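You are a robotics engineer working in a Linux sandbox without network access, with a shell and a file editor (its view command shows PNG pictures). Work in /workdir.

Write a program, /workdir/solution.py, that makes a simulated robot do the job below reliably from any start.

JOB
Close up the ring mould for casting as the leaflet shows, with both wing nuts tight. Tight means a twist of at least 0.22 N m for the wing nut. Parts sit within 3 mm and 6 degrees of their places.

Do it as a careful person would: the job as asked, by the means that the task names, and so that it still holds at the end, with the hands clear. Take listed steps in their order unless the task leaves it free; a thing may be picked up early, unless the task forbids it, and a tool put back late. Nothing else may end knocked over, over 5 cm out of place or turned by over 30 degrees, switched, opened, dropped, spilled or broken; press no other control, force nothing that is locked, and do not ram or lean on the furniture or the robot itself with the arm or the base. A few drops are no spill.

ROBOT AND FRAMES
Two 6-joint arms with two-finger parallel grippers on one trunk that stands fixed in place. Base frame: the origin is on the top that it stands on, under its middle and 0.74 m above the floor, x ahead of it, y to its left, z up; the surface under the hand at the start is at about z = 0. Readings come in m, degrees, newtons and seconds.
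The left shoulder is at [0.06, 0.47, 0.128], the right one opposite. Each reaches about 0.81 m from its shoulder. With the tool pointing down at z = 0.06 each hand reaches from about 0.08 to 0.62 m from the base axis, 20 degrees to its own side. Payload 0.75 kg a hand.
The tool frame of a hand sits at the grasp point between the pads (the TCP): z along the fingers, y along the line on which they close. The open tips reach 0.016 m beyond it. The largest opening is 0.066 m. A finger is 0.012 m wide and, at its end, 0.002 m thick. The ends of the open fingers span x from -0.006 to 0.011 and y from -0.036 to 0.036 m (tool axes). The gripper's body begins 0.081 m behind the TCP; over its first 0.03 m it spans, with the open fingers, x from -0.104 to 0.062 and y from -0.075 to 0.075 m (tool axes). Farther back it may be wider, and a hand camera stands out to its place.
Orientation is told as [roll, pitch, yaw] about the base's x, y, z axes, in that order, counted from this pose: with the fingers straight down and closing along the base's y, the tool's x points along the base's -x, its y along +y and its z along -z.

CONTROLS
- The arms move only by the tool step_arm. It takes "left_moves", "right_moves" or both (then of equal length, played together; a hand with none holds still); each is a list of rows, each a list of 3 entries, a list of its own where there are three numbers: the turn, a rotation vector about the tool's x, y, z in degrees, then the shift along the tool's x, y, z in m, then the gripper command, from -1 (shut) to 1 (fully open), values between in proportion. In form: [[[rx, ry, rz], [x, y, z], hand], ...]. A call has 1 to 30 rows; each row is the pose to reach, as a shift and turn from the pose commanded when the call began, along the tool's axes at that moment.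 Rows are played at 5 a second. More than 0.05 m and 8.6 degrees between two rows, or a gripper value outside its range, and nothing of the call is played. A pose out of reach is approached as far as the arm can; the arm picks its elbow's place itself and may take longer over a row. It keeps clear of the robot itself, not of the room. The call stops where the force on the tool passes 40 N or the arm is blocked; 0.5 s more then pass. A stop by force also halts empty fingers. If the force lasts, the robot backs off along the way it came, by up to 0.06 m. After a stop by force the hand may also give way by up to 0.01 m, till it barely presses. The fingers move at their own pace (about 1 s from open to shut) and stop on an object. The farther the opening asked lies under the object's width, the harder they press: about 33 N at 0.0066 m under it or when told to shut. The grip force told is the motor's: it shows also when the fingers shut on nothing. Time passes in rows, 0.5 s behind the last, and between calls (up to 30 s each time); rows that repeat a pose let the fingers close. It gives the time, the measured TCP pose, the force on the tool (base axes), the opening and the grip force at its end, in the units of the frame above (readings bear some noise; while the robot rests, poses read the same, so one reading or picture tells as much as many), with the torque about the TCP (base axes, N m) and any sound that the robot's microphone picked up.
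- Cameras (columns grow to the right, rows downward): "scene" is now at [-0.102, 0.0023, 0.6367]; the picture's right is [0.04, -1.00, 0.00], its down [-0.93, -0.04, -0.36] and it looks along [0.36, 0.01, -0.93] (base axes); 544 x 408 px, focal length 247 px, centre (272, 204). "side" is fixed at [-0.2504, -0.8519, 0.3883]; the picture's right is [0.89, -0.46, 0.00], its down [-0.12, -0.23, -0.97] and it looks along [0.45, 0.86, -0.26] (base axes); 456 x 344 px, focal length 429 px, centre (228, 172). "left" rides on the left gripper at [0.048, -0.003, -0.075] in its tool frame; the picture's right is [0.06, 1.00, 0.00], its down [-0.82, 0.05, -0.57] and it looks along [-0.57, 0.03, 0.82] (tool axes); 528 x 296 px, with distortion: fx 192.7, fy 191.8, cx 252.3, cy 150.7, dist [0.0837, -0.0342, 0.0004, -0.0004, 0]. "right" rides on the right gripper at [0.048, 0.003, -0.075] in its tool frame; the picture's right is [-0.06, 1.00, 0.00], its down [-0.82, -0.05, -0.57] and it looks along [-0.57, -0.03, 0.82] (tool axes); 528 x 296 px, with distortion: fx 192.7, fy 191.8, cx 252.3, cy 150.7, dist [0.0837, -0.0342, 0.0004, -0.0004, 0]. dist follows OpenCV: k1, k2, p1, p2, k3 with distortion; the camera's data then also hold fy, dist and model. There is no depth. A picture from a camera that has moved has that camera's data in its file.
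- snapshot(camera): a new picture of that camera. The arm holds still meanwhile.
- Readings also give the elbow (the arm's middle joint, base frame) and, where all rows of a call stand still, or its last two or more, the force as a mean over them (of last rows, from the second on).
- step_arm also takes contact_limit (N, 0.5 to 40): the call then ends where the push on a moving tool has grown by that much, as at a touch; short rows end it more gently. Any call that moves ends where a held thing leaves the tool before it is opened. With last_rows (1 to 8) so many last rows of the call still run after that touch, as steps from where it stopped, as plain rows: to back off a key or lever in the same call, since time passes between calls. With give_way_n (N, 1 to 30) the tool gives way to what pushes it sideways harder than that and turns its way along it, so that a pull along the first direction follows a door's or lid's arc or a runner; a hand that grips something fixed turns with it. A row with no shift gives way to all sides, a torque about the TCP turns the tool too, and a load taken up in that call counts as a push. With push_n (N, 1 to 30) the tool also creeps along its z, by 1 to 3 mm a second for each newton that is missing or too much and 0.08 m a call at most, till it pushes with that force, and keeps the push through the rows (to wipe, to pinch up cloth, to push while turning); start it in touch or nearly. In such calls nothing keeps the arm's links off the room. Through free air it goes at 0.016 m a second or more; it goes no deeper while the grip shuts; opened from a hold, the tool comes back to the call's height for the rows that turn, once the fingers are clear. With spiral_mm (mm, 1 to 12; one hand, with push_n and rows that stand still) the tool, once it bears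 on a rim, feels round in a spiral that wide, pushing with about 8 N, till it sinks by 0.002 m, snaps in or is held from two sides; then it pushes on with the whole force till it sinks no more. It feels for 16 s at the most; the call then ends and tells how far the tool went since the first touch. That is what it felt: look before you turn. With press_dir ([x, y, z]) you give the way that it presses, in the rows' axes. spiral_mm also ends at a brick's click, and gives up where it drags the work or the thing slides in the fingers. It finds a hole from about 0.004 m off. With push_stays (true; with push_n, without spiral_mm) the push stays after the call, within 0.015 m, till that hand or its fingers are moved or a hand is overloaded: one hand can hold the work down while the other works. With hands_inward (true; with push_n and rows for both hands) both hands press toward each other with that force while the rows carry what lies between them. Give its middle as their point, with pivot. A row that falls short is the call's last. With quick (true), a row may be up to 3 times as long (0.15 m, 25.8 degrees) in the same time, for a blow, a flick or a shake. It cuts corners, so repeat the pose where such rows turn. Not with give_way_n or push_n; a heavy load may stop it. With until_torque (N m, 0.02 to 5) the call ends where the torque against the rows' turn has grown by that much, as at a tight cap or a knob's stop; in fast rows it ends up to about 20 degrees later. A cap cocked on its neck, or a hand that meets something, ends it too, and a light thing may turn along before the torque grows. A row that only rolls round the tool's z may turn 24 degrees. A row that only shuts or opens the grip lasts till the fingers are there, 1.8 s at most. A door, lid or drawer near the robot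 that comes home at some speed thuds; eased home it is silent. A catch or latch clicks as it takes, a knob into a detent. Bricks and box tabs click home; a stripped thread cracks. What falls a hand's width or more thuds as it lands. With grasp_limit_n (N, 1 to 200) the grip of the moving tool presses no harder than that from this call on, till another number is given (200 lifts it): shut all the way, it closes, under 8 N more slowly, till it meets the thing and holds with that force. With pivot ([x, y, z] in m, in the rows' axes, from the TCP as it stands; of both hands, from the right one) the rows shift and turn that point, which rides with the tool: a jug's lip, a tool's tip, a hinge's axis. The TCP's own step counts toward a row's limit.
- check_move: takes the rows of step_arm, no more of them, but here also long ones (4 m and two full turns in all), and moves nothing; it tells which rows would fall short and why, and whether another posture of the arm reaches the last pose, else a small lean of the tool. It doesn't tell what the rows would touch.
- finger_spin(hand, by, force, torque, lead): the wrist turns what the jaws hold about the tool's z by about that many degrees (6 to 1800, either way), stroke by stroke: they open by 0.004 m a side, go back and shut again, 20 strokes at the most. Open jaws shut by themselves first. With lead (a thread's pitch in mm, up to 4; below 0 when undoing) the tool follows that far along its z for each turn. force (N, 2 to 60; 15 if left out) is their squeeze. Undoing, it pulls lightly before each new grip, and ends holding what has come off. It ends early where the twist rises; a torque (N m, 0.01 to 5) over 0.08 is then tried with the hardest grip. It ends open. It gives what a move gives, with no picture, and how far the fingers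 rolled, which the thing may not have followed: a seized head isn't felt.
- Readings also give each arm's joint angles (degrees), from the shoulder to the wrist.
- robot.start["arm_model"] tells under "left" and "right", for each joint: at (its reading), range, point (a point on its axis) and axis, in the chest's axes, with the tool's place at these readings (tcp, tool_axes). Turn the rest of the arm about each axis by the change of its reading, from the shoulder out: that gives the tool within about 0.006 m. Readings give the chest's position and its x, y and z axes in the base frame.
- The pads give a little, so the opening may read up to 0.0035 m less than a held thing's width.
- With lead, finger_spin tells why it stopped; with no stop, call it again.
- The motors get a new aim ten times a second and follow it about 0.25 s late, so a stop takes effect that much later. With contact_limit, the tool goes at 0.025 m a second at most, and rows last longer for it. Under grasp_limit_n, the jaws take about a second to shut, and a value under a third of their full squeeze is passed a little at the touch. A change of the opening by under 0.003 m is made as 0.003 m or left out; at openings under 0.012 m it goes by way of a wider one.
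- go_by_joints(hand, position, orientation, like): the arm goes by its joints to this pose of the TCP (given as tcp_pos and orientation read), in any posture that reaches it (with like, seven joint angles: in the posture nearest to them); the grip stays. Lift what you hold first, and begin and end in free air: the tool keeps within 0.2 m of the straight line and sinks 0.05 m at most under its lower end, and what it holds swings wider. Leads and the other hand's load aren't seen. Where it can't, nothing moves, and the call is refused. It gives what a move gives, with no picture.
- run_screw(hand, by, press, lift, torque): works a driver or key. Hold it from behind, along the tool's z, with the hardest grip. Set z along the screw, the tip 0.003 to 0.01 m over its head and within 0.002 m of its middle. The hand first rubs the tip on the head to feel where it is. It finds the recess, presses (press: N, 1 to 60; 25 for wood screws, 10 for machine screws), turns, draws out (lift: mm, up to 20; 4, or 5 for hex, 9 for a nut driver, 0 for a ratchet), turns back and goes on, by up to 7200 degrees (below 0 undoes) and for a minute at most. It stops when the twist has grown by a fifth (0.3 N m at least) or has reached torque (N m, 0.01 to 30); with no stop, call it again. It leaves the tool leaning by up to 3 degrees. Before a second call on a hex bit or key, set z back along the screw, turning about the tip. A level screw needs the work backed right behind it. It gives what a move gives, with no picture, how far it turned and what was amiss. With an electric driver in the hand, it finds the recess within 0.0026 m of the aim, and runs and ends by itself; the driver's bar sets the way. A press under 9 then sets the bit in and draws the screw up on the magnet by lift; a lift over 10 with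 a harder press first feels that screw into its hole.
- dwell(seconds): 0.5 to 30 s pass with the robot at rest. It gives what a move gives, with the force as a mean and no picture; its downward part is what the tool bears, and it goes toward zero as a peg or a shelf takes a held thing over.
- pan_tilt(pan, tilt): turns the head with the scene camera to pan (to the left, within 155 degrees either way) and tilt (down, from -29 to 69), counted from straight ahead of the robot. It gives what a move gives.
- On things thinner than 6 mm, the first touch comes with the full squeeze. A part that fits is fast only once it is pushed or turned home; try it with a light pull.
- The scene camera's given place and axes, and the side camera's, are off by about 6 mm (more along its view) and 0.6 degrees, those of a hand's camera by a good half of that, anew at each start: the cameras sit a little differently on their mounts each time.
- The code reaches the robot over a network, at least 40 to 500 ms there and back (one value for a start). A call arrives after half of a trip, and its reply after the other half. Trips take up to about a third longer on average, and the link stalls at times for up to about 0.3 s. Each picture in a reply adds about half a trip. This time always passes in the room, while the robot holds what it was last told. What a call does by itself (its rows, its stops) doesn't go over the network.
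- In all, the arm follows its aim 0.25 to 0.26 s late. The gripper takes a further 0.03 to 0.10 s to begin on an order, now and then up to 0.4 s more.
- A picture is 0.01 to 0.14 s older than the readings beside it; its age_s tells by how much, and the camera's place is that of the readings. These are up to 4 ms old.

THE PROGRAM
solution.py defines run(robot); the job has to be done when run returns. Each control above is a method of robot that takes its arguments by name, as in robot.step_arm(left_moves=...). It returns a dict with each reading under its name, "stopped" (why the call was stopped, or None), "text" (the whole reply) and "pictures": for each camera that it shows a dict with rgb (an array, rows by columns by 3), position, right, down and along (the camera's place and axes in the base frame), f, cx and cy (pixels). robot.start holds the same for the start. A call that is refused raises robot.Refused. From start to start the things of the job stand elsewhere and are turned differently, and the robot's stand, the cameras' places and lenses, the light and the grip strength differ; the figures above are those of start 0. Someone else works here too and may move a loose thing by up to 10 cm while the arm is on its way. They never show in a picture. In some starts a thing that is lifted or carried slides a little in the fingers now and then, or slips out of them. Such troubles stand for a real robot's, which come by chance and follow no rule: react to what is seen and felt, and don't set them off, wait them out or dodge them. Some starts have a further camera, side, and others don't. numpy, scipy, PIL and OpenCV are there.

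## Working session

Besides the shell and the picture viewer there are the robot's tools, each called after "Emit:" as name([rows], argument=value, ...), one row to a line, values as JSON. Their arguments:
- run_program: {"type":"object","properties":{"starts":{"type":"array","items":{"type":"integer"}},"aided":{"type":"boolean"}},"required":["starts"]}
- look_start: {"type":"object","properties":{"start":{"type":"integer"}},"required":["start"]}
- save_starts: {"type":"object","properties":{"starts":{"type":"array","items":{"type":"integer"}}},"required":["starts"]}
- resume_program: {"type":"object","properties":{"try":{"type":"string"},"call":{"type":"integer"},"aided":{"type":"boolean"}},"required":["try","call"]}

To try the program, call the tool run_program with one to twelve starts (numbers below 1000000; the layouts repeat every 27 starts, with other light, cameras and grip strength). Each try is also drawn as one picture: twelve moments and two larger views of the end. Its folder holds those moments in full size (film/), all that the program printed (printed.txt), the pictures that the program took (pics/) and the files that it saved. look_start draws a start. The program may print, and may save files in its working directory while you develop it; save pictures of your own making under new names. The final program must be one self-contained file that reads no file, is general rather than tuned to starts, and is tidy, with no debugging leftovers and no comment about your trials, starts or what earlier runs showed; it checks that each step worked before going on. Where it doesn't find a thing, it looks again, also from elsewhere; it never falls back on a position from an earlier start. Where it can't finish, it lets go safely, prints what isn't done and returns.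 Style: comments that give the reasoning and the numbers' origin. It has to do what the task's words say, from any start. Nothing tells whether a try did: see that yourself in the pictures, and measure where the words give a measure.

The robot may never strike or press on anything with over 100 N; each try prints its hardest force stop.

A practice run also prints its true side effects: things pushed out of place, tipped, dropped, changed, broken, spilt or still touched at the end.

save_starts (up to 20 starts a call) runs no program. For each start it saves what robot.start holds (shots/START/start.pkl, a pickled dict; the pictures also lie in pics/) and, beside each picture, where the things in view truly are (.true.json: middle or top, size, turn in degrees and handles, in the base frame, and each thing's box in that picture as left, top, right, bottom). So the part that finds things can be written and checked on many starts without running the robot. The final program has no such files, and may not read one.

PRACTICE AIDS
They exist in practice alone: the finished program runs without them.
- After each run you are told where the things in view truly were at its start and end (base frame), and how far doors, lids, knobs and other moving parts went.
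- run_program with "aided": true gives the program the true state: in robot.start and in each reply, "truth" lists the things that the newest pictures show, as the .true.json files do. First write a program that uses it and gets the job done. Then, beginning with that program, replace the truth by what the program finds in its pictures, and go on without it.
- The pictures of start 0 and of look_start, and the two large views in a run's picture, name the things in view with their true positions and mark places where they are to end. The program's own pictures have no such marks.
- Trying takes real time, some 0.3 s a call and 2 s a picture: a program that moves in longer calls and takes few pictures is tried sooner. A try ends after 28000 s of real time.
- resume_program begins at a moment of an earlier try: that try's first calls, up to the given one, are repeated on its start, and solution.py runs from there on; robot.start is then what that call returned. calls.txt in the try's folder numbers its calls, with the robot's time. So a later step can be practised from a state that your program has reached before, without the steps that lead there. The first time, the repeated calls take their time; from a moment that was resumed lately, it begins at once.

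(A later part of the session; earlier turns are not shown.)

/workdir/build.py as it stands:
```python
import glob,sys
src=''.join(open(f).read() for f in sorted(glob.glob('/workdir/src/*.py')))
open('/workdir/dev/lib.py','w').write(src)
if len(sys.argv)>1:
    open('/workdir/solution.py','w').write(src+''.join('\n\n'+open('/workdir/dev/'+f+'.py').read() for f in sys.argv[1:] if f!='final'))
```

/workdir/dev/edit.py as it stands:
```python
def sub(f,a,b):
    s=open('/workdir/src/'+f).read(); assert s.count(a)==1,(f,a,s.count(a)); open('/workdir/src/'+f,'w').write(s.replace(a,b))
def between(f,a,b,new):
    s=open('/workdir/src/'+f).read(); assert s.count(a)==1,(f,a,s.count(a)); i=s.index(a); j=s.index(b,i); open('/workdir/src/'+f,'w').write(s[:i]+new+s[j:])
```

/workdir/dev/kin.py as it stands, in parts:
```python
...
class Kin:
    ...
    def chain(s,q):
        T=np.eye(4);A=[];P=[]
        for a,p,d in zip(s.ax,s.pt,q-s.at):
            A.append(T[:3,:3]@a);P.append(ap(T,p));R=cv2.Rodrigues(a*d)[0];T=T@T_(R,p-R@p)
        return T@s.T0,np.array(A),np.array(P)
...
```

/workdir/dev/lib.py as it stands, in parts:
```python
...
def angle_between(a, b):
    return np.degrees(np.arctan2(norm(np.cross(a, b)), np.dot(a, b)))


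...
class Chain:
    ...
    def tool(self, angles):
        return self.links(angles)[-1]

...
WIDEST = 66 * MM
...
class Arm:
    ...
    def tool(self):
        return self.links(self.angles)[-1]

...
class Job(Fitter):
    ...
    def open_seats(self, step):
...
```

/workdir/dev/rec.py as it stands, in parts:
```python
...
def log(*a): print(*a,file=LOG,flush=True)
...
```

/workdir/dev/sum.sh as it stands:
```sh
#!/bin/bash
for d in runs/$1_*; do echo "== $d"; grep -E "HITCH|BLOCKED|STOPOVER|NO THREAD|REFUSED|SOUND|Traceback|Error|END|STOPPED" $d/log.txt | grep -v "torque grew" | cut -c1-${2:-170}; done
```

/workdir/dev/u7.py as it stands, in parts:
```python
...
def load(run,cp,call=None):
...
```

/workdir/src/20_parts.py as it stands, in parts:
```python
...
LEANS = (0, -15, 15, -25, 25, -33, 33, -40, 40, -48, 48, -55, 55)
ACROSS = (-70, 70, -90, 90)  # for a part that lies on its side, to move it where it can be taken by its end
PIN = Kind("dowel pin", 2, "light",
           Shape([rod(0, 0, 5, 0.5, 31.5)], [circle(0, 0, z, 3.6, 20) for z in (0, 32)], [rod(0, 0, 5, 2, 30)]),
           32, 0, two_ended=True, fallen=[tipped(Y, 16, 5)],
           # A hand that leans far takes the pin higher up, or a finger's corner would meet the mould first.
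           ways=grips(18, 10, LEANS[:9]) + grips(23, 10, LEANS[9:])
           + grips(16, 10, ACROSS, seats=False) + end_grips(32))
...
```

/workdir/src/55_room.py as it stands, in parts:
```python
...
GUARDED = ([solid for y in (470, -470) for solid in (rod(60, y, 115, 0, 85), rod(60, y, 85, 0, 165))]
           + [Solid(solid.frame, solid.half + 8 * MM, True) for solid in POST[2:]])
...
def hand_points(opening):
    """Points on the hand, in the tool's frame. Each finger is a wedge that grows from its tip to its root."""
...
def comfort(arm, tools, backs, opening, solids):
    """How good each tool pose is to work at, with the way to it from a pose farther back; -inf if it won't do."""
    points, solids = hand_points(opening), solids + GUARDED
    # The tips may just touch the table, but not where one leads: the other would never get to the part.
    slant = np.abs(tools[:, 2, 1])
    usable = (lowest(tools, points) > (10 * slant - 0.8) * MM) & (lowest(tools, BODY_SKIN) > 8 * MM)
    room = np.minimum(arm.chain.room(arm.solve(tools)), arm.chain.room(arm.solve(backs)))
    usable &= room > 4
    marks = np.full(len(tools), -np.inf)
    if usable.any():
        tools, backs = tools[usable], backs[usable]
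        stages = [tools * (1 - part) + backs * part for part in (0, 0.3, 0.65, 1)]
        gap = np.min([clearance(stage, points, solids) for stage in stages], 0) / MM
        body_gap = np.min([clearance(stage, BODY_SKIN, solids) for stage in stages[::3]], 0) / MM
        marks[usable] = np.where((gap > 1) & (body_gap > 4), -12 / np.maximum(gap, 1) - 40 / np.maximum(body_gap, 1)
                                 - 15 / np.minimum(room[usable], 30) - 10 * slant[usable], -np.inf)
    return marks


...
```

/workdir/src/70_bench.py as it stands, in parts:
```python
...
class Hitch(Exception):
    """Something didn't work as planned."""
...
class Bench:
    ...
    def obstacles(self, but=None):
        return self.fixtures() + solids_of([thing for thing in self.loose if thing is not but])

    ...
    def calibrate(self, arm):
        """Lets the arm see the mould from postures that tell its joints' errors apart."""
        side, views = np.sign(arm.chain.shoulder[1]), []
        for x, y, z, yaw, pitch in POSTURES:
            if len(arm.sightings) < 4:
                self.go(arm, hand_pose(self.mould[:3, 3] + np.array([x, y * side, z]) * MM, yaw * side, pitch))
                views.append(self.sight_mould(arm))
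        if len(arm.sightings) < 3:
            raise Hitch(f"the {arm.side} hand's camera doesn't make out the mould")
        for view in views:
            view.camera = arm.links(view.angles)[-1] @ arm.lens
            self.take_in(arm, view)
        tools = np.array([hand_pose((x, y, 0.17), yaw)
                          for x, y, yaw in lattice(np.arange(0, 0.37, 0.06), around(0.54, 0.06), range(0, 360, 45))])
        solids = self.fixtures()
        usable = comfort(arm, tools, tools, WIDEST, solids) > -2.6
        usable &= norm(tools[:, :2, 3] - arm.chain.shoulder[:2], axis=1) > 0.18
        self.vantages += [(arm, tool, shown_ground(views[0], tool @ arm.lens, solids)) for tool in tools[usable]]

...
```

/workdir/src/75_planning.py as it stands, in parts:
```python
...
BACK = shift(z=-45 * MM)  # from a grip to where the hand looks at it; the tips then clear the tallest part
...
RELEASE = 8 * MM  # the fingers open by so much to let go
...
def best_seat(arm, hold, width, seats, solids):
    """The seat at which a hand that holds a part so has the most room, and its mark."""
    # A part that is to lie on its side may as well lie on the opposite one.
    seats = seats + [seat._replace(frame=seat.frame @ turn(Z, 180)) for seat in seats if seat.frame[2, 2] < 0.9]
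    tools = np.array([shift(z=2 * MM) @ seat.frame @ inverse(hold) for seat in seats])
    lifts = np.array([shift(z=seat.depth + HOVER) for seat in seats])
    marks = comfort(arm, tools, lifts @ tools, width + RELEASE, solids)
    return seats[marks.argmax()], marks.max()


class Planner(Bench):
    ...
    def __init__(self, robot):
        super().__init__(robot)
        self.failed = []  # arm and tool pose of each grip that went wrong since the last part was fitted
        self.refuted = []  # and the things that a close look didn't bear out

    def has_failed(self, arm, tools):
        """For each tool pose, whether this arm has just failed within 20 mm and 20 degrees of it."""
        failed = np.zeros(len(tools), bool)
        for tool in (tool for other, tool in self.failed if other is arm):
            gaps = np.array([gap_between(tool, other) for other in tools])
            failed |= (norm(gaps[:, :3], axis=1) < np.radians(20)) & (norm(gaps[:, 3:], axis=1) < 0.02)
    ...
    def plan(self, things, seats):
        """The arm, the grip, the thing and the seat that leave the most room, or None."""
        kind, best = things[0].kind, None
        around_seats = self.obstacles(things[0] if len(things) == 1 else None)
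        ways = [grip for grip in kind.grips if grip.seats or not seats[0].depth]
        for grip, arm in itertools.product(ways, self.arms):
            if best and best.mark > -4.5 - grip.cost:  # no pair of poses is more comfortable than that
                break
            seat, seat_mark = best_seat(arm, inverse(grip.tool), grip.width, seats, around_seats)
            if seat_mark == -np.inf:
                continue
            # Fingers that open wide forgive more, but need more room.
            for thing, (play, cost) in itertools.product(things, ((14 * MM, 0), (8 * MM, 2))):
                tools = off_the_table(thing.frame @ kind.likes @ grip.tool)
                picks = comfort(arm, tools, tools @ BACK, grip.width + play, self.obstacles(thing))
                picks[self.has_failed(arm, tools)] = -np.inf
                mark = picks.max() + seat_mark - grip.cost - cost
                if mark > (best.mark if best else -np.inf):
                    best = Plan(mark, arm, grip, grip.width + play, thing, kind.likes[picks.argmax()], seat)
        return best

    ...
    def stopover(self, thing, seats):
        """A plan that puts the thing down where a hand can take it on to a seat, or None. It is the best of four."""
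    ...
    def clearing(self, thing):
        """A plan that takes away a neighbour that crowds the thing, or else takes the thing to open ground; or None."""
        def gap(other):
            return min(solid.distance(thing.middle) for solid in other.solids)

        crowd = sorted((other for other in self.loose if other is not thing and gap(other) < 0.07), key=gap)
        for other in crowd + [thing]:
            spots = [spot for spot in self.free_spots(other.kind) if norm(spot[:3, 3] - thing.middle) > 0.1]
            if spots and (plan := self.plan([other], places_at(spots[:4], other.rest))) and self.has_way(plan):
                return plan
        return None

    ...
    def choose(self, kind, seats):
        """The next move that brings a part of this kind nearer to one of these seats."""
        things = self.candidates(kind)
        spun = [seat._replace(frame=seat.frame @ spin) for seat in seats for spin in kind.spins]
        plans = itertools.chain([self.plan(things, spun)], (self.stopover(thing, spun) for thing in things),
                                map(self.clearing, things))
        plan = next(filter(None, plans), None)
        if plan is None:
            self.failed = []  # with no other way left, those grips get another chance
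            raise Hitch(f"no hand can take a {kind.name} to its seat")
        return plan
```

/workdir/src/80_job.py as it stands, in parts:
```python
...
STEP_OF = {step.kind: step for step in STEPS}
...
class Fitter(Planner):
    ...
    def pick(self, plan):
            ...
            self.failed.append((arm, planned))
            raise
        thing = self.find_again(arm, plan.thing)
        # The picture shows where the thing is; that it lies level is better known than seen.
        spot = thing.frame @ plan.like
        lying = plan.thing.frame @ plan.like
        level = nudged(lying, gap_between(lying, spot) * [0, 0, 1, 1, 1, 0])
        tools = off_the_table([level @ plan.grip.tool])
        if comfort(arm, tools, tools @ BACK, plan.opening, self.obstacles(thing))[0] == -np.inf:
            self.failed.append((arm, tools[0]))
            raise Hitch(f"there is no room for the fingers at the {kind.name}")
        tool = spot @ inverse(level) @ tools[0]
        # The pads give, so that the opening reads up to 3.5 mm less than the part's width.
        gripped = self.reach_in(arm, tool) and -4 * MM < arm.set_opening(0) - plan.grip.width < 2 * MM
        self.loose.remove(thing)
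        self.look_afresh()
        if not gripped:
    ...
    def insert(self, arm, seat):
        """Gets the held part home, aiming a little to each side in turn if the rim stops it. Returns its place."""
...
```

```bash
cd /workdir; cat > /tmp/e3.py <<'E'
import sys; sys.path.insert(0,'/workdir/dev')
from edit import *
sub('20_parts.py','ACROSS = (-70, 70, -90, 90)  # for a part that lies on its side, to move it where it can be taken by its end',
 'ACROSS = (-60, 60, -70, 70, -90, 90)  # for a part on its side, to move it where it can be taken by its end')
sub('55_room.py','    points, solids = hand_points(opening), solids + GUARDED\n','    points = hand_points(opening)\n')
sub('70_bench.py','usable = comfort(arm, tools, tools, WIDEST, solids) > -2.6','usable = comfort(arm, tools, tools, WIDEST, solids + GUARDED) > -2.6')
sub('75_planning.py','marks = comfort(arm, tools, lifts @ tools, width + RELEASE, solids)','marks = comfort(arm, tools, lifts @ tools, width + RELEASE, solids + GUARDED)')
sub('75_planning.py','''        self.refuted = []  # and the things that a close look didn't bear out
''','''        self.refuted = []  # and the things that a close look didn't bear out
        self.guarded = GUARDED  # what a hand keeps out of when it takes a part

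    def grip_marks(self, arm, tools, opening, thing):
        """How good each tool pose is for taking the thing."""
        return comfort(arm, tools, tools @ BACK, opening, self.obstacles(thing) + self.guarded)
''')
sub('75_planning.py','picks = comfort(arm, tools, tools @ BACK, grip.width + play, self.obstacles(thing))','picks = self.grip_marks(arm, tools, grip.width + play, thing)')
sub('80_job.py','if comfort(arm, tools, tools @ BACK, plan.opening, self.obstacles(thing))[0] == -np.inf:','if self.grip_marks(arm, tools, plan.opening, thing)[0] == -np.inf:')
between('75_planning.py','        plans = itertools.chain([self.plan(things, spun)]','        return plan\n\x00' if 0 else '            raise Hitch(f"no hand can take a {kind.name} to its seat")','''        # The guard's reach is only roughly known, so a part that lies within it is still tried for at last.
        for guarded in (GUARDED, []):
            self.guarded = guarded
            plans = itertools.chain([self.plan(things, spun)], (self.stopover(thing, spun) for thing in things),
                                    map(self.clearing, things))
            if plan := next(filter(None, plans), None):
                return plan
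        self.failed = []  # with no other way left, those grips get another chance
''')
sub('75_planning.py','''            raise Hitch(f"no hand can take a {kind.name} to its seat")
        return plan
''','''        raise Hitch(f"no hand can take a {kind.name} to its seat")
''')
E
python3 /tmp/e3.py; tail -20 src/75_planning.py; python3 build.py; cat > dev/u22.py <<'E'
from u7 import *
import time
job=load('041_start1060',98)
t=time.process_time()
r=job.choose(PIN,job.open_seats(STEP_OF[PIN]))
print(r.arm.side,r.mark,angle_between(r.grip.tool[:3,2],-Z),r.seat.frame[:3,3],len(job.guarded),time.process_time()-t)
E
cd dev; python3 u22.py; python3 - <<'E'
import pickle,numpy as np
np.set_printoptions(precision=2,suppress=True,linewidth=170)
for d in ('041_start1073','041_start1074','037_start58'):
    L=pickle.load(open('/workdir/runs/%s/log.pkl'%d,'rb'))[1]
    for i,l in enumerate(L):
        if isinstance(l[2],dict) and 'force on the tool' in (l[2].get('stopped') or ''):
            print(d,i)
            for n,k,r in L[i-5:i+3]:
                s='right' if 'right_moves' in k else 'left'
                if n=='step_arm': print(' ',len(k[s+'_moves']),np.array(k[s+'_moves'][-1][0]),np.array(k[s+'_moves'][-1][1])*1e3,'->',np.array(r[s+'_tcp_pos'])*1e3,r[s+'_contact_force'],r[s+'_grip_width'],r['t'],(r['stopped'] or '')[:30])
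            print(L[i][2]['text'][:700])
E
```

```text
            return things
        for thing in filter(is_new, self.strays(kind)):
            if self.plan([thing], places_at(self.free_spots(kind)[:4], thing.rest)):
                self.loose = [other for other in self.loose if other.mark > SURE or not other.overlaps(thing)] + [thing]
                return [thing]
        raise Hitch(f"no {kind.name} was found")

    def choose(self, kind, seats):
        """The next move that brings a part of this kind nearer to one of these seats."""
        things = self.candidates(kind)
        spun = [seat._replace(frame=seat.frame @ spin) for seat in seats for spin in kind.spins]
        # The guard's reach is only roughly known, so a part that lies within it is still tried for at last.
        for guarded in (GUARDED, []):
            self.guarded = guarded
            plans = itertools.chain([self.plan(things, spun)], (self.stopover(thing, spun) for thing in things),
                                    map(self.clearing, things))
            if plan := next(filter(None, plans), None):
                return plan
        self.failed = []  # with no other way left, those grips get another chance
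        raise Hitch(f"no hand can take a {kind.name} to its seat")
right -21.18024394355175 59.99999999999999 [ 0.25 -0.09  0.  ] 6 50.822581297
041_start1073 386
  2 [ 0.01 -0.01  0.21] [ 2.7  -0.29  3.05] -> [195.2 -81.4  71.6] [0.4, -0.2, 1.9] 0.0154 717.4 
  5 [ 1.5  -0.03 -0.41] [ -3.24  -3.56 -27.22] -> [194.9 -79.4  85. ] [0.4, 0.2, -4.3] 0.0154 719.3 
  4 [-1.29  0.11  0.12] [ 1.53  3.81 19.84] -> [194.9 -80.2  78.8] [0.0, 0.5, 1.4] 0.0154 720.9 
  3 [-0.23  0.05 -0.07] [-0.19  0.22  5.18] -> [193.9 -81.3  74.1] [1.2, 1.4, 2.8] 0.0154 722.3 
  2 [0.41 0.03 0.31] [ 1.38 -3.26  0.78] -> [194.3 -81.   70. ] [-0.5, -2.5, 0.9] 0.0154 723.6 
  2 [-0.45 -0.15 -0.32] [-0.14  2.65  4.01] -> [194.3 -79.8  68.3] [-0.1, 1.2, -1.3] 0.0154 725.0 stopped in row 2 (right hand):
  3 [0. 0. 0.] [0. 0. 0.] -> [194.4 -79.6  68.3] [0.5, 3.5, -0.1] 0.0154 727.5 
t: 725.0
left_tcp_pos: [0.2672, 0.4649, 0.2519]
left_orientation: [-0.8, 2.9, 1.2]
left_contact_force: [0.4, 0.5, 0.5]
left_torque: [0.02, 0.01, 0.0]
left_grip_width: 0.0389
left_gripper_force: 0.1
left_joint angles: [0.6, -26.6, 0.0, 111.2, 0.9, 98.4, 1.9]
left_elbow: [-0.021, 0.4709, 0.423]
right_tcp_pos: [0.1943, -0.0798, 0.0683]
right_orientation: [0.5, -1.9, 159.3]
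right_contact_force: [-0.1, 1.2, -1.3]
right_torque: [-0.02, 0.03, -0.03]
right_grip_width: 0.0154
right_gripper_force: 33.0
right_joint angles: [70.1, 16.9, 0.0, 98.8, 2.1, 64.9, -90.2]
right_elbow: [0.1091, -0.335, 0.398]
right joints allow a turn about the tool's z of: [260.0, -80.0]
chest position: [-0.0, -0.0001, 0.1279]
041_start1074 363
  10 [-1.03 -1.69 11.64] [-173.45 -128.74  -14.68] -> [189.8 -27.1  85.5] [-1.9, -4.3, -1.2] 0.0152 563.9 
  3 [-0.33  0.11  0.57] [ 4.01  2.15 10.11] -> [193.1 -27.   79.1] [0.7, 0.1, 3.2] 0.0152 565.5 
  3 [-0.03 -0.17 -0.75] [-2.96  0.26  4.12] -> [192.8 -27.   75.2] [0.0, 0.6, 1.7] 0.0152 566.8 
  2 [ 0.03 -0.06 -0.15] [-0.54  0.1   3.15] -> [191.8 -27.4  70. ] [0.1, 1.0, 1.8] 0.0152 567.9 
  2 [0.03 0.14 0.29] [ 1.3  -0.52  0.87] -> [192.8 -26.6  69. ] [0.4, -0.8, 0.2] 0.0152 569.0 stopped in row 2 (right hand):
  3 [0. 0. 0.] [0. 0. 0.] -> [192.9 -26.6  69.1] [1.0, 4.1, 0.8] 0.0152 571.1 
t: 569.0
left_tcp_pos: [0.2609, 0.467, 0.2506]
left_orientation: [0.0, -0.6, -0.4]
left_contact_force: [0.0, 0.4, -1.0]
left_torque: [-0.05, 0.01, -0.01]
left_grip_width: 0.0308
left_gripper_force: 0.1
left_joint angles: [0.9, -30.2, 0.0, 113.9, 0.0, 95.7, 0.4]
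left_elbow: [-0.039, 0.472, 0.4169]
right_tcp_pos: [0.1928, -0.0266, 0.069]
right_orientation: [-1.4, -1.1, 162.4]
right_contact_force: [0.4, -0.8, 0.2]
right_torque: [0.11, 0.0, -0.03]
right_grip_width: 0.0152
right_gripper_force: 32.5
right_joint angles: [72.8, 24.4, 0.0, 86.7, 1.2, 67.5, -90.0]
right_elbow: [0.1131, -0.3, 0.377]
right joints allow a turn about the tool's z of: [260.0, -80.0]
chest position: [0.0, -0.0, 0.1279]
ches
037_start58 425
  5 [ 0.66 -0.15  0.32] [  0.14  -2.2  -19.75] -> [154.   21.1  84.5] [0.6, 0.5, -4.0] 0.0154 669.9 
  3 [-2.09 -0.04  0.21] [ 0.7   3.63 25.28] -> [153.5  21.8  79.3] [-0.7, -1.1, 2.6] 0.0154 671.2 
  3 [-0.19  0.29 -0.55] [0.78 0.46 4.35] -> [153.4  21.7  76.5] [0.0, 2.0, 2.1] 0.0154 672.4 
  3 [0.13 0.06 0.42] [0.42 0.2  2.05] -> [154.1  20.3  73.1] [0.2, 2.5, 1.9] 0.0154 673.6 
  2 [-0.18 -0.35 -0.13] [-0.39 -0.09  3.95] -> [153.7  20.1  70.3] [0.9, 2.1, 2.5] 0.0154 674.8 
  2 [-0.    0.24 -0.3 ] [-1.63 -0.07  2.01] -> [153.8  21.3  68.7] [-0.7, 0.3, -0.5] 0.0154 675.7 stopped in row 2 (right hand):
  3 [0. 0. 0.] [0. 0. 0.] -> [153.7  21.3  68.8] [1.0, 2.0, -0.6] 0.0154 677.7 
t: 675.7
left_tcp_pos: [0.2548, 0.4757, 0.251]
left_orientation: [3.6, -0.1, 0.6]
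left_contact_force: [-0.6, 0.0, -0.4]
left_torque: [0.02, 0.03, -0.01]
left_grip_width: 0.0305
left_gripper_force: 0.1
left_joint angles: [2.0, -31.0, 0.0, 114.4, -3.6, 96.7, 2.2]
left_elbow: [-0.043, 0.4739, 0.4159]
right_tcp_pos: [0.1538, 0.0213, 0.0687]
right_orientation: [2.2, -0.2, 169.0]
right_contact_force: [-0.7, 0.3, -0.5]
right_torque: [0.16, -0.08, -0.04]
right_grip_width: 0.0154
right_gripper_force: 32.9
right_joint angles: [79.1, 34.0, 0.0, 70.4, 0.1, 77.7, -90.0]
right_elbow: [0.1011, -0.2571, 0.3432]
right joints allow a turn about the tool's z of: [260.0, -80.0]
chest position: [-0.0001, 0.0001,
```

```bash
cd /workdir; python3 build.py rec hooks m1; awk 'length>120' src/*.py | wc -l; python3 -c "
for s in (1060,1087,1080,1081,1082,1083): print(s,s%27)"; nproc
```

```text
0
1060 7
1087 7
1080 0
1081 1
1082 2
1083 3
2
```

Emit:
run_program(starts=[1060,1087,1080,1081,1082,1083], aided=true)

```text
start 1060: the program ran to its end; ended at 1409 s after 651 calls; force stops 0; side effects: none; picture: runs/042_start1060/film.png
truly, at the start (base frame, m): dowel pin middle [0.069, -0.026, 0.005], turned -89.0 degrees; dowel pin middle [0.137, 0.228, 0.016], turned 0.0 degrees; slot core middle [0.246, 0.021, 0.015], turned 167.0 degrees; slot core middle [0.244, -0.036, 0.015], turned -153.0 degrees; slot core middle [0.137, 0.324, 0.015], turned 109.0 degrees; slot core middle [0.068, 0.244, 0.015], turned 30.0 degrees; upper mould half middle [0.223, -0.269, 0.017], turned 109.0 degrees; pouring bush middle [0.266, 0.174, 0.021], turned -103.0 degrees; thick washer middle [0.115, 0.099, 0.003], turned -121.0 degrees; thick washer middle [0.306, 0.042, 0.003], turned 172.0 degrees; wing nut middle [-0.016, -0.168, 0.011], turned -74.0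 degrees; wing nut middle [0.013, -0.24, 0.011], turned 108.0 degrees; mould leaflet middle [0.465, -0.085, 0.133], turned -94.0 degrees; dowel holder middle [0.218, 0.217, 0.008], turned -79.0 degrees; aluminium ingot middle [0.451, 0.295, 0.016], turned 3.0 degrees; aluminium ingot middle [0.446, 0.37, 0.016], turned -2.0 degrees
truly, at the end (base frame, m): dowel pin middle [0.109, -0.129, 0.028], turned -147.0 degrees; dowel pin middle [0.183, 0.029, 0.028], turned 15.0 degrees; slot core middle [0.118, -0.085, 0.027], turned -90.0 degrees; slot core middle [0.174, -0.085, 0.027], turned 90.0 degrees; slot core middle [0.118, -0.015, 0.027], turned 90.0 degrees; slot core middle [0.174, -0.015, 0.027], turned 90.0 degrees; upper mould half middle [0.146, -0.05, 0.041], turned 90.0 degrees; pouring bush middle [0.146, -0.05, 0.064], turned -103.0 degrees; thick washer middle [0.146, 0.03, 0.038], turned 142.0 degrees; wing nut middle [0.146, -0.129, 0.052], turned -24.0 degrees; wing nut middle [0.146, 0.029, 0.052], turned -20.0 degrees; aluminium ingot middle [0.446, 0.37, 0.016], turned -2.0 degrees; raw d-ring middle [0.253, -0.725, 0.027], turned -90.0 degrees; raw rectangle ring middle [0.21, -0.725, 0.025], turned -90.0 degrees; aluminium ingot middle [0.451, 0.295, 0.016], turned 3.0 degrees; dowel holder middle [0.218, 0.217, 0.008], turned -79.0 degrees
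The mould is closed and both wing nuts are tight.

start 1087: the program ran to its end; ended at 1360 s after 672 calls; force stops 0; side effects: none; picture: runs/042_start1087/film.png
truly, at the start (base frame, m): dowel pin middle [0.069, -0.026, 0.005], turned -89.0 degrees; dowel pin middle [0.137, 0.228, 0.016], turned 0.0 degrees; slot core middle [0.246, 0.021, 0.015], turned 167.0 degrees; slot core middle [0.244, -0.036, 0.015], turned -153.0 degrees; slot core middle [0.137, 0.324, 0.015], turned 109.0 degrees; slot core middle [0.068, 0.244, 0.015], turned 30.0 degrees; upper mould half middle [0.223, -0.269, 0.017], turned 110.0 degrees; pouring bush middle [0.266, 0.174, 0.021], turned -103.0 degrees; thick washer middle [0.115, 0.099, 0.003], turned -121.0 degrees; thick washer middle [0.306, 0.042, 0.003], turned 172.0 degrees; wing nut middle [-0.016, -0.168, 0.011], turned -74.0 degrees; wing nut middle [0.013, -0.24, 0.011], turned 108.0 degrees; mould leaflet middle [0.465, -0.085, 0.133], turned -94.0 degrees; dowel holder middle [0.218, 0.217, 0.008], turned -79.0 degrees; aluminium ingot middle [0.451, 0.295, 0.016], turned 3.0 degrees; aluminium ingot middle [0.446, 0.37, 0.016], turned -2.0 degrees
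truly, at the end (base frame, m): dowel pin middle [0.109, -0.129, 0.028], turned -146.0 degrees; dowel pin middle [0.183, 0.029, 0.028], turned 164.0 degrees; slot core middle [0.118, -0.085, 0.027], turned 90.0 degrees; slot core middle [0.174, -0.085, 0.027], turned 90.0 degrees; slot core middle [0.118, -0.015, 0.027], turned 91.0 degrees; slot core middle [0.174, -0.015, 0.027], turned 90.0 degrees; upper mould half middle [0.146, -0.05, 0.041], turned 90.0 degrees; pouring bush middle [0.146, -0.05, 0.064], turned -135.0 degrees; thick washer middle [0.146, 0.029, 0.038], turned -69.0 degrees; wing nut middle [0.146, -0.129, 0.052], turned -26.0 degrees; wing nut middle [0.146, 0.029, 0.052], turned -21.0 degrees; aluminium ingot middle [0.446, 0.37, 0.016], turned -2.0 degrees; raw d-ring middle [0.253, -0.725, 0.027], turned -90.0 degrees; raw rectangle ring middle [0.21, -0.725, 0.025], turned -90.0 degrees; dowel holder middle [0.218, 0.217, 0.008], turned -79.0 degrees; aluminium ingot middle [0.451, 0.295, 0.016], turned 3.0 degrees
The mould is closed and both wing nuts are tight.

start 1080: the program ran to its end; ended at 1327 s after 662 calls; force stops 0; side effects: none; picture: runs/042_start1080/film.png
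truly, at the start (base frame, m): dowel pin middle [0.086, 0.254, 0.016], turned -64.0 degrees; dowel pin middle [-0.013, 0.266, 0.016], turned 22.0 degrees; slot core middle [0.145, 0.204, 0.015], turned -128.0 degrees; slot core middle [0.304, 0.269, 0.015], turned 22.0 degrees; slot core middle [-0.036, 0.091, 0.015], turned -155.0 degrees; slot core middle [0.259, 0.079, 0.015], turned -152.0 degrees; upper mould half middle [0.268, -0.31, 0.017], turned -97.0 degrees; pouring bush middle [0.015, 0.159, 0.02], turned 144.0 degrees; thick washer middle [0.272, 0.017, 0.003], turned -21.0 degrees; thick washer middle [0.234, 0.14, 0.003], turned -63.0 degrees; wing nut middle [0.01, -0.197, 0.011], turned -24.0 degrees; wing nut middle [0.044, -0.07, 0.011], turned 178.0 degrees; raw d-ring middle [0.253, -0.625, 0.027], turned -90.0 degrees; aluminium ingot middle [0.451, 0.395, 0.016], turned 3.0 degrees; raw rectangle ring middle [0.21, -0.625, 0.025], turned -90.0 degrees; dowel holder middle [0.206, 0.32, 0.008], turned -90.0 degrees
truly, at the end (base frame, m): dowel pin middle [0.183, 0.129, 0.028], turned -61.0 degrees; dowel pin middle [0.109, -0.029, 0.028], turned -55.0 degrees; slot core middle [0.118, 0.085, 0.027], turned -90.0 degrees; slot core middle [0.174, 0.085, 0.027], turned 90.0 degrees; slot core middle [0.118, 0.015, 0.027], turned 90.0 degrees; slot core middle [0.174, 0.015, 0.027], turned -90.0 degrees; upper mould half middle [0.145, 0.049, 0.041], turned 90.0 degrees; pouring bush middle [0.145, 0.05, 0.064], turned 26.0 degrees; thick washer middle [0.146, 0.128, 0.038], turned 43.0 degrees; thick washer middle [0.146, -0.028, 0.038], turned -18.0 degrees; wing nut middle [0.146, -0.029, 0.052], turned 156.0 degrees; wing nut middle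 [0.146, 0.129, 0.052], turned 6.0 degrees; raw d-ring middle [0.253, -0.625, 0.027], turned -90.0 degrees; raw rectangle ring middle [0.21, -0.625, 0.025], turned -90.0 degrees; raw slider middle [0.167, -0.625, 0.026], turned -90.0 degrees; dowel holder middle [0.206, 0.32, 0.008], turned -90.0 degrees
The mould is closed and both wing nuts are tight.

start 1081: the program ran to its end; ended at 1108 s after 589 calls; force stops 0; side effects: none; picture: runs/042_start1081/film.png
truly, at the start (base frame, m): dowel pin middle [0.11, 0.278, 0.016], turned 148.0 degrees; slot core middle [0.336, 0.17, 0.015], turned -22.0 degrees; slot core middle [0.152, 0.241, 0.015], turned 127.0 degrees; slot core middle [0.065, 0.24, 0.015], turned -68.0 degrees; slot core middle [0.089, 0.178, 0.015], turned 112.0 degrees; upper mould half middle [0.261, -0.293, 0.017], turned 41.0 degrees; pouring bush middle [0.333, 0.277, 0.02], turned 166.0 degrees; thick washer middle [0.046, -0.122, 0.003], turned -30.0 degrees; thick washer middle [0.039, 0.074, 0.003], turned -135.0 degrees; wing nut middle [0.1, 0.001, 0.011], turned 96.0 degrees; wing nut middle [0.211, -0.149, 0.011], turned -166.0 degrees; mould leaflet middle [0.492, 0.058, 0.133], turned -92.0 degrees; dowel holder middle [0.256, 0.27, 0.008], turned -90.0 degrees; aluminium ingot middle [0.501, 0.345, 0.016], turned 3.0 degrees; aluminium ingot middle [0.496, 0.42, 0.016], turned -2.0 degrees
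truly, at the end (base frame, m): dowel pin middle [0.233, 0.079, 0.028], turned -166.0 degrees; dowel pin middle [0.159, -0.079, 0.028], turned 111.0 degrees; slot core middle [0.224, -0.035, 0.027], turned 90.0 degrees; slot core middle [0.168, -0.035, 0.027], turned 90.0 degrees; slot core middle [0.168, 0.035, 0.027], turned -90.0 degrees; slot core middle [0.224, 0.035, 0.027], turned 90.0 degrees; upper mould half middle [0.196, 0.0, 0.041], turned 90.0 degrees; pouring bush middle [0.196, 0.0, 0.064], turned 137.0 degrees; thick washer middle [0.197, -0.079, 0.038], turned 15.0 degrees; thick washer middle [0.197, 0.079, 0.038], turned 120.0 degrees; wing nut middle [0.196, 0.079, 0.052], turned -175.0 degrees; wing nut middle [0.196, -0.079, 0.052], turned -36.0 degrees; raw rectangle ring middle [0.26, -0.675, 0.025], turned -90.0 degrees; raw d-ring middle [0.303, -0.675, 0.027], turned -90.0 degrees; raw slider middle [0.217, -0.675, 0.026], turned -90.0 degrees; dowel holder middle [0.256, 0.27, 0.008], turned -90.0 degrees
The mould is closed and both wing nuts are tight.

start 1082: the program ran to its end; ended at 1023 s after 587 calls; force stops 0; side effects: none; picture: runs/042_start1082/film.png
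truly, at the start (base frame, m): dowel pin middle [0.158, 0.263, 0.016], turned -56.0 degrees; slot core middle [0.217, 0.179, 0.015], turned -98.0 degrees; slot core middle [0.296, 0.125, 0.015], turned 173.0 degrees; slot core middle [0.012, 0.139, 0.015], turned -147.0 degrees; slot core middle [0.284, 0.476, 0.015], turned 114.0 degrees; upper mould half middle [0.229, -0.277, 0.017], turned -72.0 degrees; pouring bush middle [0.282, 0.399, 0.02], turned -144.0 degrees; thick washer middle [-0.038, 0.262, 0.003], turned 29.0 degrees; thick washer middle [0.107, -0.143, 0.003], turned 105.0 degrees; wing nut middle [0.209, -0.096, 0.011], turned -54.0 degrees; wing nut middle [0.058, -0.317, 0.011], turned 34.0 degrees; mould leaflet middle [0.46, 0.122, 0.133], turned -86.0 degrees; dowel holder middle [0.206, 0.32, 0.008], turned -90.0 degrees; aluminium ingot middle [0.451, 0.395, 0.016], turned 3.0 degrees; aluminium ingot middle [0.446, 0.47, 0.016], turned -2.0 degrees
truly, at the end (base frame, m): dowel pin middle [0.183, 0.129, 0.028], turned -134.0 degrees; dowel pin middle [0.109, -0.029, 0.028], turned -101.0 degrees; slot core middle [0.118, 0.015, 0.027], turned -90.0 degrees; slot core middle [0.174, 0.015, 0.027], turned -90.0 degrees; slot core middle [0.118, 0.085, 0.027], turned 90.0 degrees; slot core middle [0.174, 0.085, 0.027], turned 90.0 degrees; upper mould half middle [0.146, 0.05, 0.041], turned -90.0 degrees; pouring bush middle [0.146, 0.051, 0.064], turned 156.0 degrees; thick washer middle [0.145, 0.129, 0.038], turned -31.0 degrees; thick washer middle [0.146, -0.029, 0.038], turned 45.0 degrees; wing nut middle [0.146, -0.029, 0.052], turned 154.0 degrees; wing nut middle [0.146, 0.129, 0.052], turned -174.0 degrees; raw d-ring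 middle [0.253, -0.625, 0.027], turned -90.0 degrees; raw rectangle ring middle [0.21, -0.625, 0.025], turned -90.0 degrees; raw slider middle [0.167, -0.625, 0.026], turned -90.0 degrees; dowel holder middle [0.206, 0.32, 0.008], turned -90.0 degrees
The mould is closed and both wing nuts are tight.

start 1083: the program ran to its end; ended at 987 s after 576 calls; force stops 0; side effects: none; picture: runs/042_start1083/film.png
truly, at the start (base frame, m): dowel pin middle [0.097, 0.29, 0.016], turned -171.0 degrees; dowel pin middle [0.126, 0.188, 0.016], turned -73.0 degrees; slot core middle [0.333, 0.033, 0.015], turned -98.0 degrees; slot core middle [0.125, -0.07, 0.015], turned 105.0 degrees; slot core middle [0.24, 0.43, 0.015], turned 126.0 degrees; slot core middle [0.311, 0.11, 0.015], turned 75.0 degrees; upper mould half middle [0.238, -0.261, 0.017], turned 24.0 degrees; pouring bush middle [0.345, 0.28, 0.02], turned -13.0 degrees; thick washer middle [0.065, -0.089, 0.003], turned 71.0 degrees; thick washer middle [0.01, -0.328, 0.003], turned 77.0 degrees; wing nut middle [0.089, -0.23, 0.011], turned 16.0 degrees; wing nut middle [0.294, -0.02, 0.011], turned -158.0 degrees; aluminium ingot middle [0.496, 0.42, 0.016], turned -2.0 degrees; aluminium ingot middle [0.501, 0.345, 0.016], turned 3.0 degrees; dowel holder middle [0.256, 0.27, 0.008], turned -90.0 degrees; raw d-ring middle [0.303, -0.675, 0.027], turned -90.0 degrees
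truly, at the end (base frame, m): dowel pin middle [0.159, -0.079, 0.028], turned 69.0 degrees; dowel pin middle [0.233, 0.079, 0.028], turned -58.0 degrees; slot core middle [0.224, 0.035, 0.027], turned -90.0 degrees; slot core middle [0.168, -0.035, 0.027], turned -90.0 degrees; slot core middle [0.224, -0.035, 0.027], turned -90.0 degrees; slot core middle [0.168, 0.035, 0.027], turned 90.0 degrees; upper mould half middle [0.196, 0.0, 0.041], turned 90.0 degrees; pouring bush middle [0.196, 0.0, 0.064], turned 172.0 degrees; thick washer middle [0.196, -0.079, 0.038], turned 100.0 degrees; thick washer middle [0.197, 0.08, 0.038], turned 152.0 degrees; wing nut middle [0.196, -0.079, 0.051], turned -33.0 degrees; wing nut middle [0.196, 0.079, 0.052], turned -170.0 degrees; raw rectangle ring middle [0.26, -0.675, 0.025], turned -90.0 degrees; raw d-ring middle [0.303, -0.675, 0.027], turned -90.0 degrees; raw slider middle [0.217, -0.675, 0.026], turned -90.0 degrees; dowel holder middle [0.256, 0.27, 0.008], turned -90.0 degrees
The mould is closed and both wing nuts are tight.
```

```bash
cd /workdir; dev/sum.sh 042 150; for d in runs/042_*; do grep -B1 TIGHT -B2 $d/log.txt | grep -E "turn|seat" | cut -c1-170; done
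```

```text
== runs/042_start1060
PLAN dowel pin right -21.9 lean 60 cost 4.0 open 24 pinL(67,-26)0.73 -> [252.   -86.14   5.  ] STOPOVER 49.8s call 116
HITCH in find_again : the dowel pin isn't where it was t 375.4 call 122
PLAN dowel pin right -21.8 lean 60 cost 4.0 open 24 pinL(67,-26)0.74 -> [252.   -86.14   5.  ] STOPOVER 51.3s call 124
END t 1408.8 calls 651 real 2817 cpu 197 MB 353
== runs/042_start1080
  BLOCKED [-0.19 -0.13  8.68] [-0.8  2.2  8.4]
  BLOCKED [-1.07 -1.43  7.  ] [-0.7  3.3 10.3]
HITCH in find_again : the wing nut isn't where it was t 695.4 call 385
PLAN wing nut right -16.6 lean 15 cost 4.0 open 55 nut(45,-69)0.71 -> [280.  60.   0.] STOPOVER 45.4s call 470
END t 1327.0 calls 662 real 2777 cpu 114 MB 360
== runs/042_start1081
PLAN wing nut left -15.2 lean 15 cost 4.0 open 55 nut(96,2)0.91 -> [320.  80.   0.] STOPOVER 30.7s call 387
END t 1107.5 calls 589 real 2343 cpu 91 MB 345
== runs/042_start1082
PLAN wing nut right -13.0 lean 25 cost 2.7 open 30 nut(58,-317)0.91 -> [280.   0.   0.] STOPOVER 24.1s call 386
HITCH in find_again : the wing nut isn't where it was t 684.3 call 414
END t 1023.1 calls 587 real 2180 cpu 77 MB 317
== runs/042_start1083
END t 986.8 calls 576 real 1942 cpu 71 MB 421
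== runs/042_start1087
PLAN dowel pin right -21.4 lean 60 cost 4.0 open 24 pinL(69,-27)0.82 -> [252.   -86.14   5.  ] STOPOVER 50.3s call 84
STOPPED step_arm stopped in row 8 (right hand): the held thing left the tool; the commanded pose is now the measured one
HITCH in travel : the right arm was stopped on its way t 587.3 call 283
HITCH in check_hold : the upper half slipped out of the fingers t 587.3 call 283
END t 1359.8 calls 672 real 2838 cpu 155 MB 398
  seat [-0.25  0.16  2.78  0.12  0.28 -1.65] sh 0.48 mk 0.20 T[-0. -0.  0.] tilt 0 yaw -20.0 t 1243.6
  seat [ 0.01  0.03 10.36  0.07  0.06  0.42] sh 0.64 mk 0.14 T[ 0.1  0.7 -0. ] tilt 0 yaw -24.0 t 1400.7
  seat [-0.26  0.3  10.23  1.02  0.78  1.66] sh 0.76 mk 0.29 T[ 0.   1.2 -0. ] tilt 0 yaw 156.0 t 1172.7
  seat [-0.14 -0.01 -3.79  0.09  0.98 -0.58] sh 0.53 mk 0.19 T[ 0.2  1.1 -0.5] tilt 0 yaw 6.0 t 1322.4
  seat [ 0.03 -0.06  9.06 -0.33 -0.07 -0.04] sh 0.75 mk 0.22 T[-0.2  0.4 -0.3] tilt 0 yaw -36.0 t 959.0
  seat [-0.01 -0.07 10.05 -0.21  0.08 -0.58] sh 0.64 mk 0.16 T[ 0.  0. -0.] tilt 0 yaw -175.0 t 1102.9
  seat [-0.06  0.09 11.35  0.28  0.01 -0.18] sh 0.73 mk 0.17 T[ 0.2  0.5 -0. ] tilt 0 yaw 154.0 t 871.2
  seat [-0.01 -0.04 10.9  -0.03  0.22 -0.29] sh 0.78 mk 0.24 T[0.  0.3 0. ] tilt 0 yaw -174.0 t 1018.9
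  seat [-0.08  0.17 10.86  0.69  0.06 -0.07] sh 0.62 mk 0.16 T[ 0.7  0.5 -0. ] tilt 0 yaw -33.0 t 854.5
  seat [ 0.04 -0.06 10.31 -0.3  -0.2  -0.08] sh 0.69 mk 0.18 T[-0. -0.  0.] tilt 0 yaw -170.0 t 982.4
  seat [ 0.01 -0.1   9.25 -0.28  0.12 -0.48] sh 0.73 mk 0.24 T[-0.  0. -0.] tilt 0 yaw -21.0 t 1203.1
  seat [ 0.01  0.04 10.01  0.15 -0.21 -0.69] sh 0.78 mk 0.18 T[-0.  0.  0.] tilt 0 yaw -26.0 t 1352.2
```

```bash
cd /workdir; for s in 1060 1080 1082; do echo == $s; grep -B4 -A14 "HITCH in find_again" runs/042_start$s/log.txt | cut -c1-200; done
```

```text
== 1060
surveyed ['half(223,-265)0.92', 'core(134,325)1.03', 'core(65,245)0.94', 'nut(-16,-168)0.93', 'core(243,-35)0.93', 'bush(266,177)0.92', 'nut(13,-240)0.92', 'core(244,22)0.90', 'wash(114,101)0.87', 'wa
CHECKPOINT 116 t 324.4 
PLAN dowel pin right -21.9 lean 60 cost 4.0 open 24 pinL(67,-26)0.73 -> [252.   -86.14   5.  ] STOPOVER 49.8s call 116
  take_in right [ 0.09 -0.03  0.06] 11/11 0.5s []
HITCH in find_again : the dowel pin isn't where it was t 375.4 call 122
  take_in right [ 0.12 -0.18  0.17] 11/11 1.8s []
surveyed ['half(223,-265)0.92', 'core(134,325)1.03', 'core(243,-33)0.95', 'core(65,245)0.94', 'nut(13,-240)0.93', 'bush(266,177)0.92', 'core(244,23)0.92', 'wash(303,44)0.91', 'wash(114,101)0.87', 'nut
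CHECKPOINT 124 t 379.9 
PLAN dowel pin right -21.8 lean 60 cost 4.0 open 24 pinL(67,-26)0.74 -> [252.   -86.14   5.  ] STOPOVER 51.3s call 124
  take_in right [ 0.1  -0.03  0.06] 11/11 0.6s ['nut(-15,-167)0.61']
  again [-0.06  0.01  3.72 -0.26 -3.43  0.05] sh 0.50 mk 0.12 from plan [-0.06  0.01  3.72 -0.27 -4.46  0.06] T[ 0.9  4.  -0.1] tilt 90 yaw -89.0
  reached [-0.02  0.01  0.25 -0.34  0.18  0.56] [0.4 1.8 2.1]
  noted [ 1.75  0.06 -0.  ] T[-0.8  0.6 -0.1] tilt 90 yaw -88.0
  picked 0.0087 23.4 hold [ 0.15  0.02  0.21  2.77 -0.07 -1.56]
  hold [0. 0. 0. 0. 0. 0.] 0.0087 T[-0.5  2.  -2. ] tilt 90 yaw -151.0
  lined 3 [-0.21  0.5   2.36]
  lowered [-0.46  0.54  1.14] [-0.3 -1.2  7.5]
  set down
  take_in right [ 0.12 -0.24  0.17] 11/11 1.4s []
== 1080
  seat [-0.14  0.09  0.    0.19  1.16 -0.17] sh 0.84 mk 0.59 T[ 0.   2.2 -0.5] tilt 0 yaw -18.0 t 683.5
CHECKPOINT 381 t 683.5 
PLAN wing nut right -5.6 lean 0 cost 0.0 open 30 nut(13,-196)0.87 -> [146.73 -26.62  48.01] 0.1s call 381
  take_in right [ 0.01 -0.2   0.06] 1/2 0.1s []
HITCH in find_again : the wing nut isn't where it was t 695.4 call 385
  take_in right [ 0.12 -0.24  0.17] 2/2 0.2s ['nut(45,-69)0.60']
  take_in right [ 0.12 -0.24  0.17] 1/2 0.3s []
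  take_in right [ 0.18 -0.3   0.17] 1/2 0.1s []
  take_in right [ 0.18 -0.24  0.17] 1/2 0.3s []
  take_in left [0.12 0.24 0.17] 1/2 0.1s []
  take_in right [ 0.06 -0.18  0.17] 2/2 0.2s ['nut(45,-68)0.61']
  take_in right [ 0.3  -0.36  0.17] 2/2 0.1s ['nut(45,-68)0.61']
  take_in left [0.24 0.42 0.17] 2/2 0.2s ['nut(45,-68)0.61']
  take_in left [0.12 0.12 0.17] 2/2 0.3s ['nut(45,-68)0.66']
  take_in right [ 0.3  -0.36  0.17] 2/2 0.2s ['nut(45,-68)0.66']
  take_in left [0.24 0.36 0.17] 2/2 0.2s ['nut(45,-68)0.66']
  take_in right [ 0.06 -0.24  0.17] 2/2 0.4s ['nut(45,-68)0.66']
  take_in right [ 0.3  -0.06  0.17] 2/2 0.4s ['nut(45,-68)0.70']
  take_in left [0.06 0.18 0.17] 2/2 0.2s ['nut(45,-68)0.70']
== 1082
  set down
CHECKPOINT 410 t 673.2 
PLAN wing nut left -5.4 lean 0 cost 0.0 open 30 nut(280,0)1.00 -> [146.13 129.28  48.02] 0.0s call 410
  take_in left [ 0.28 -0.    0.06] 0/1 0.1s []
HITCH in find_again : the wing nut isn't where it was t 684.3 call 414
  take_in left [ 0.24 -0.    0.17] 1/1 0.2s []
surveyed ['nut(233,-58)0.93']
CHECKPOINT 416 t 688.4 
PLAN wing nut left -9.4 lean 0 cost 0.0 open 30 nut(233,-58)0.93 -> [146.13 129.28  48.02] 0.0s call 416
  take_in left [ 0.23 -0.06  0.07] 1/1 0.2s []
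  again [ 0.    0.03  0.21 -0.16  0.71 -0.17] sh 0.83 mk 0.41 from plan [ 0.    0.03  0.56 -0.21  0.9  -0.17] T[-0.4 -0.   0.7] tilt 0 yaw -81.0
  reached [-0.07  0.03  0.02  0.15  0.   -0.35] [ 0.7 -1.   1.9]
  noted [0.11 0.49 0.  ] T[ 0.1 -0.4  0.7] tilt 0 yaw -81.0
  picked 0.0156 21.3 hold [ 0.09  0.08  0.01  0.32 -0.01 -2.14]
  sight left [ 0.01  0.14  0.04 -0.04  0.1  -0.28] sh 0.93 mk 0.16
  hold [0. 0. 0. 0. 0. 0.] 0.0156 T[-0.7 -0.1 -0.5] tilt 0 yaw 41.0
  tilt [0. 0. 0. 0. 0. 0.] T[-0.7 -0.1 -0.5] tilt 0 yaw 41.0
  lined 3 [ 0.22 -0.45  1.86]
  lowered [0.4  0.52 0.43] [ 0.   4.2 13.3]
```

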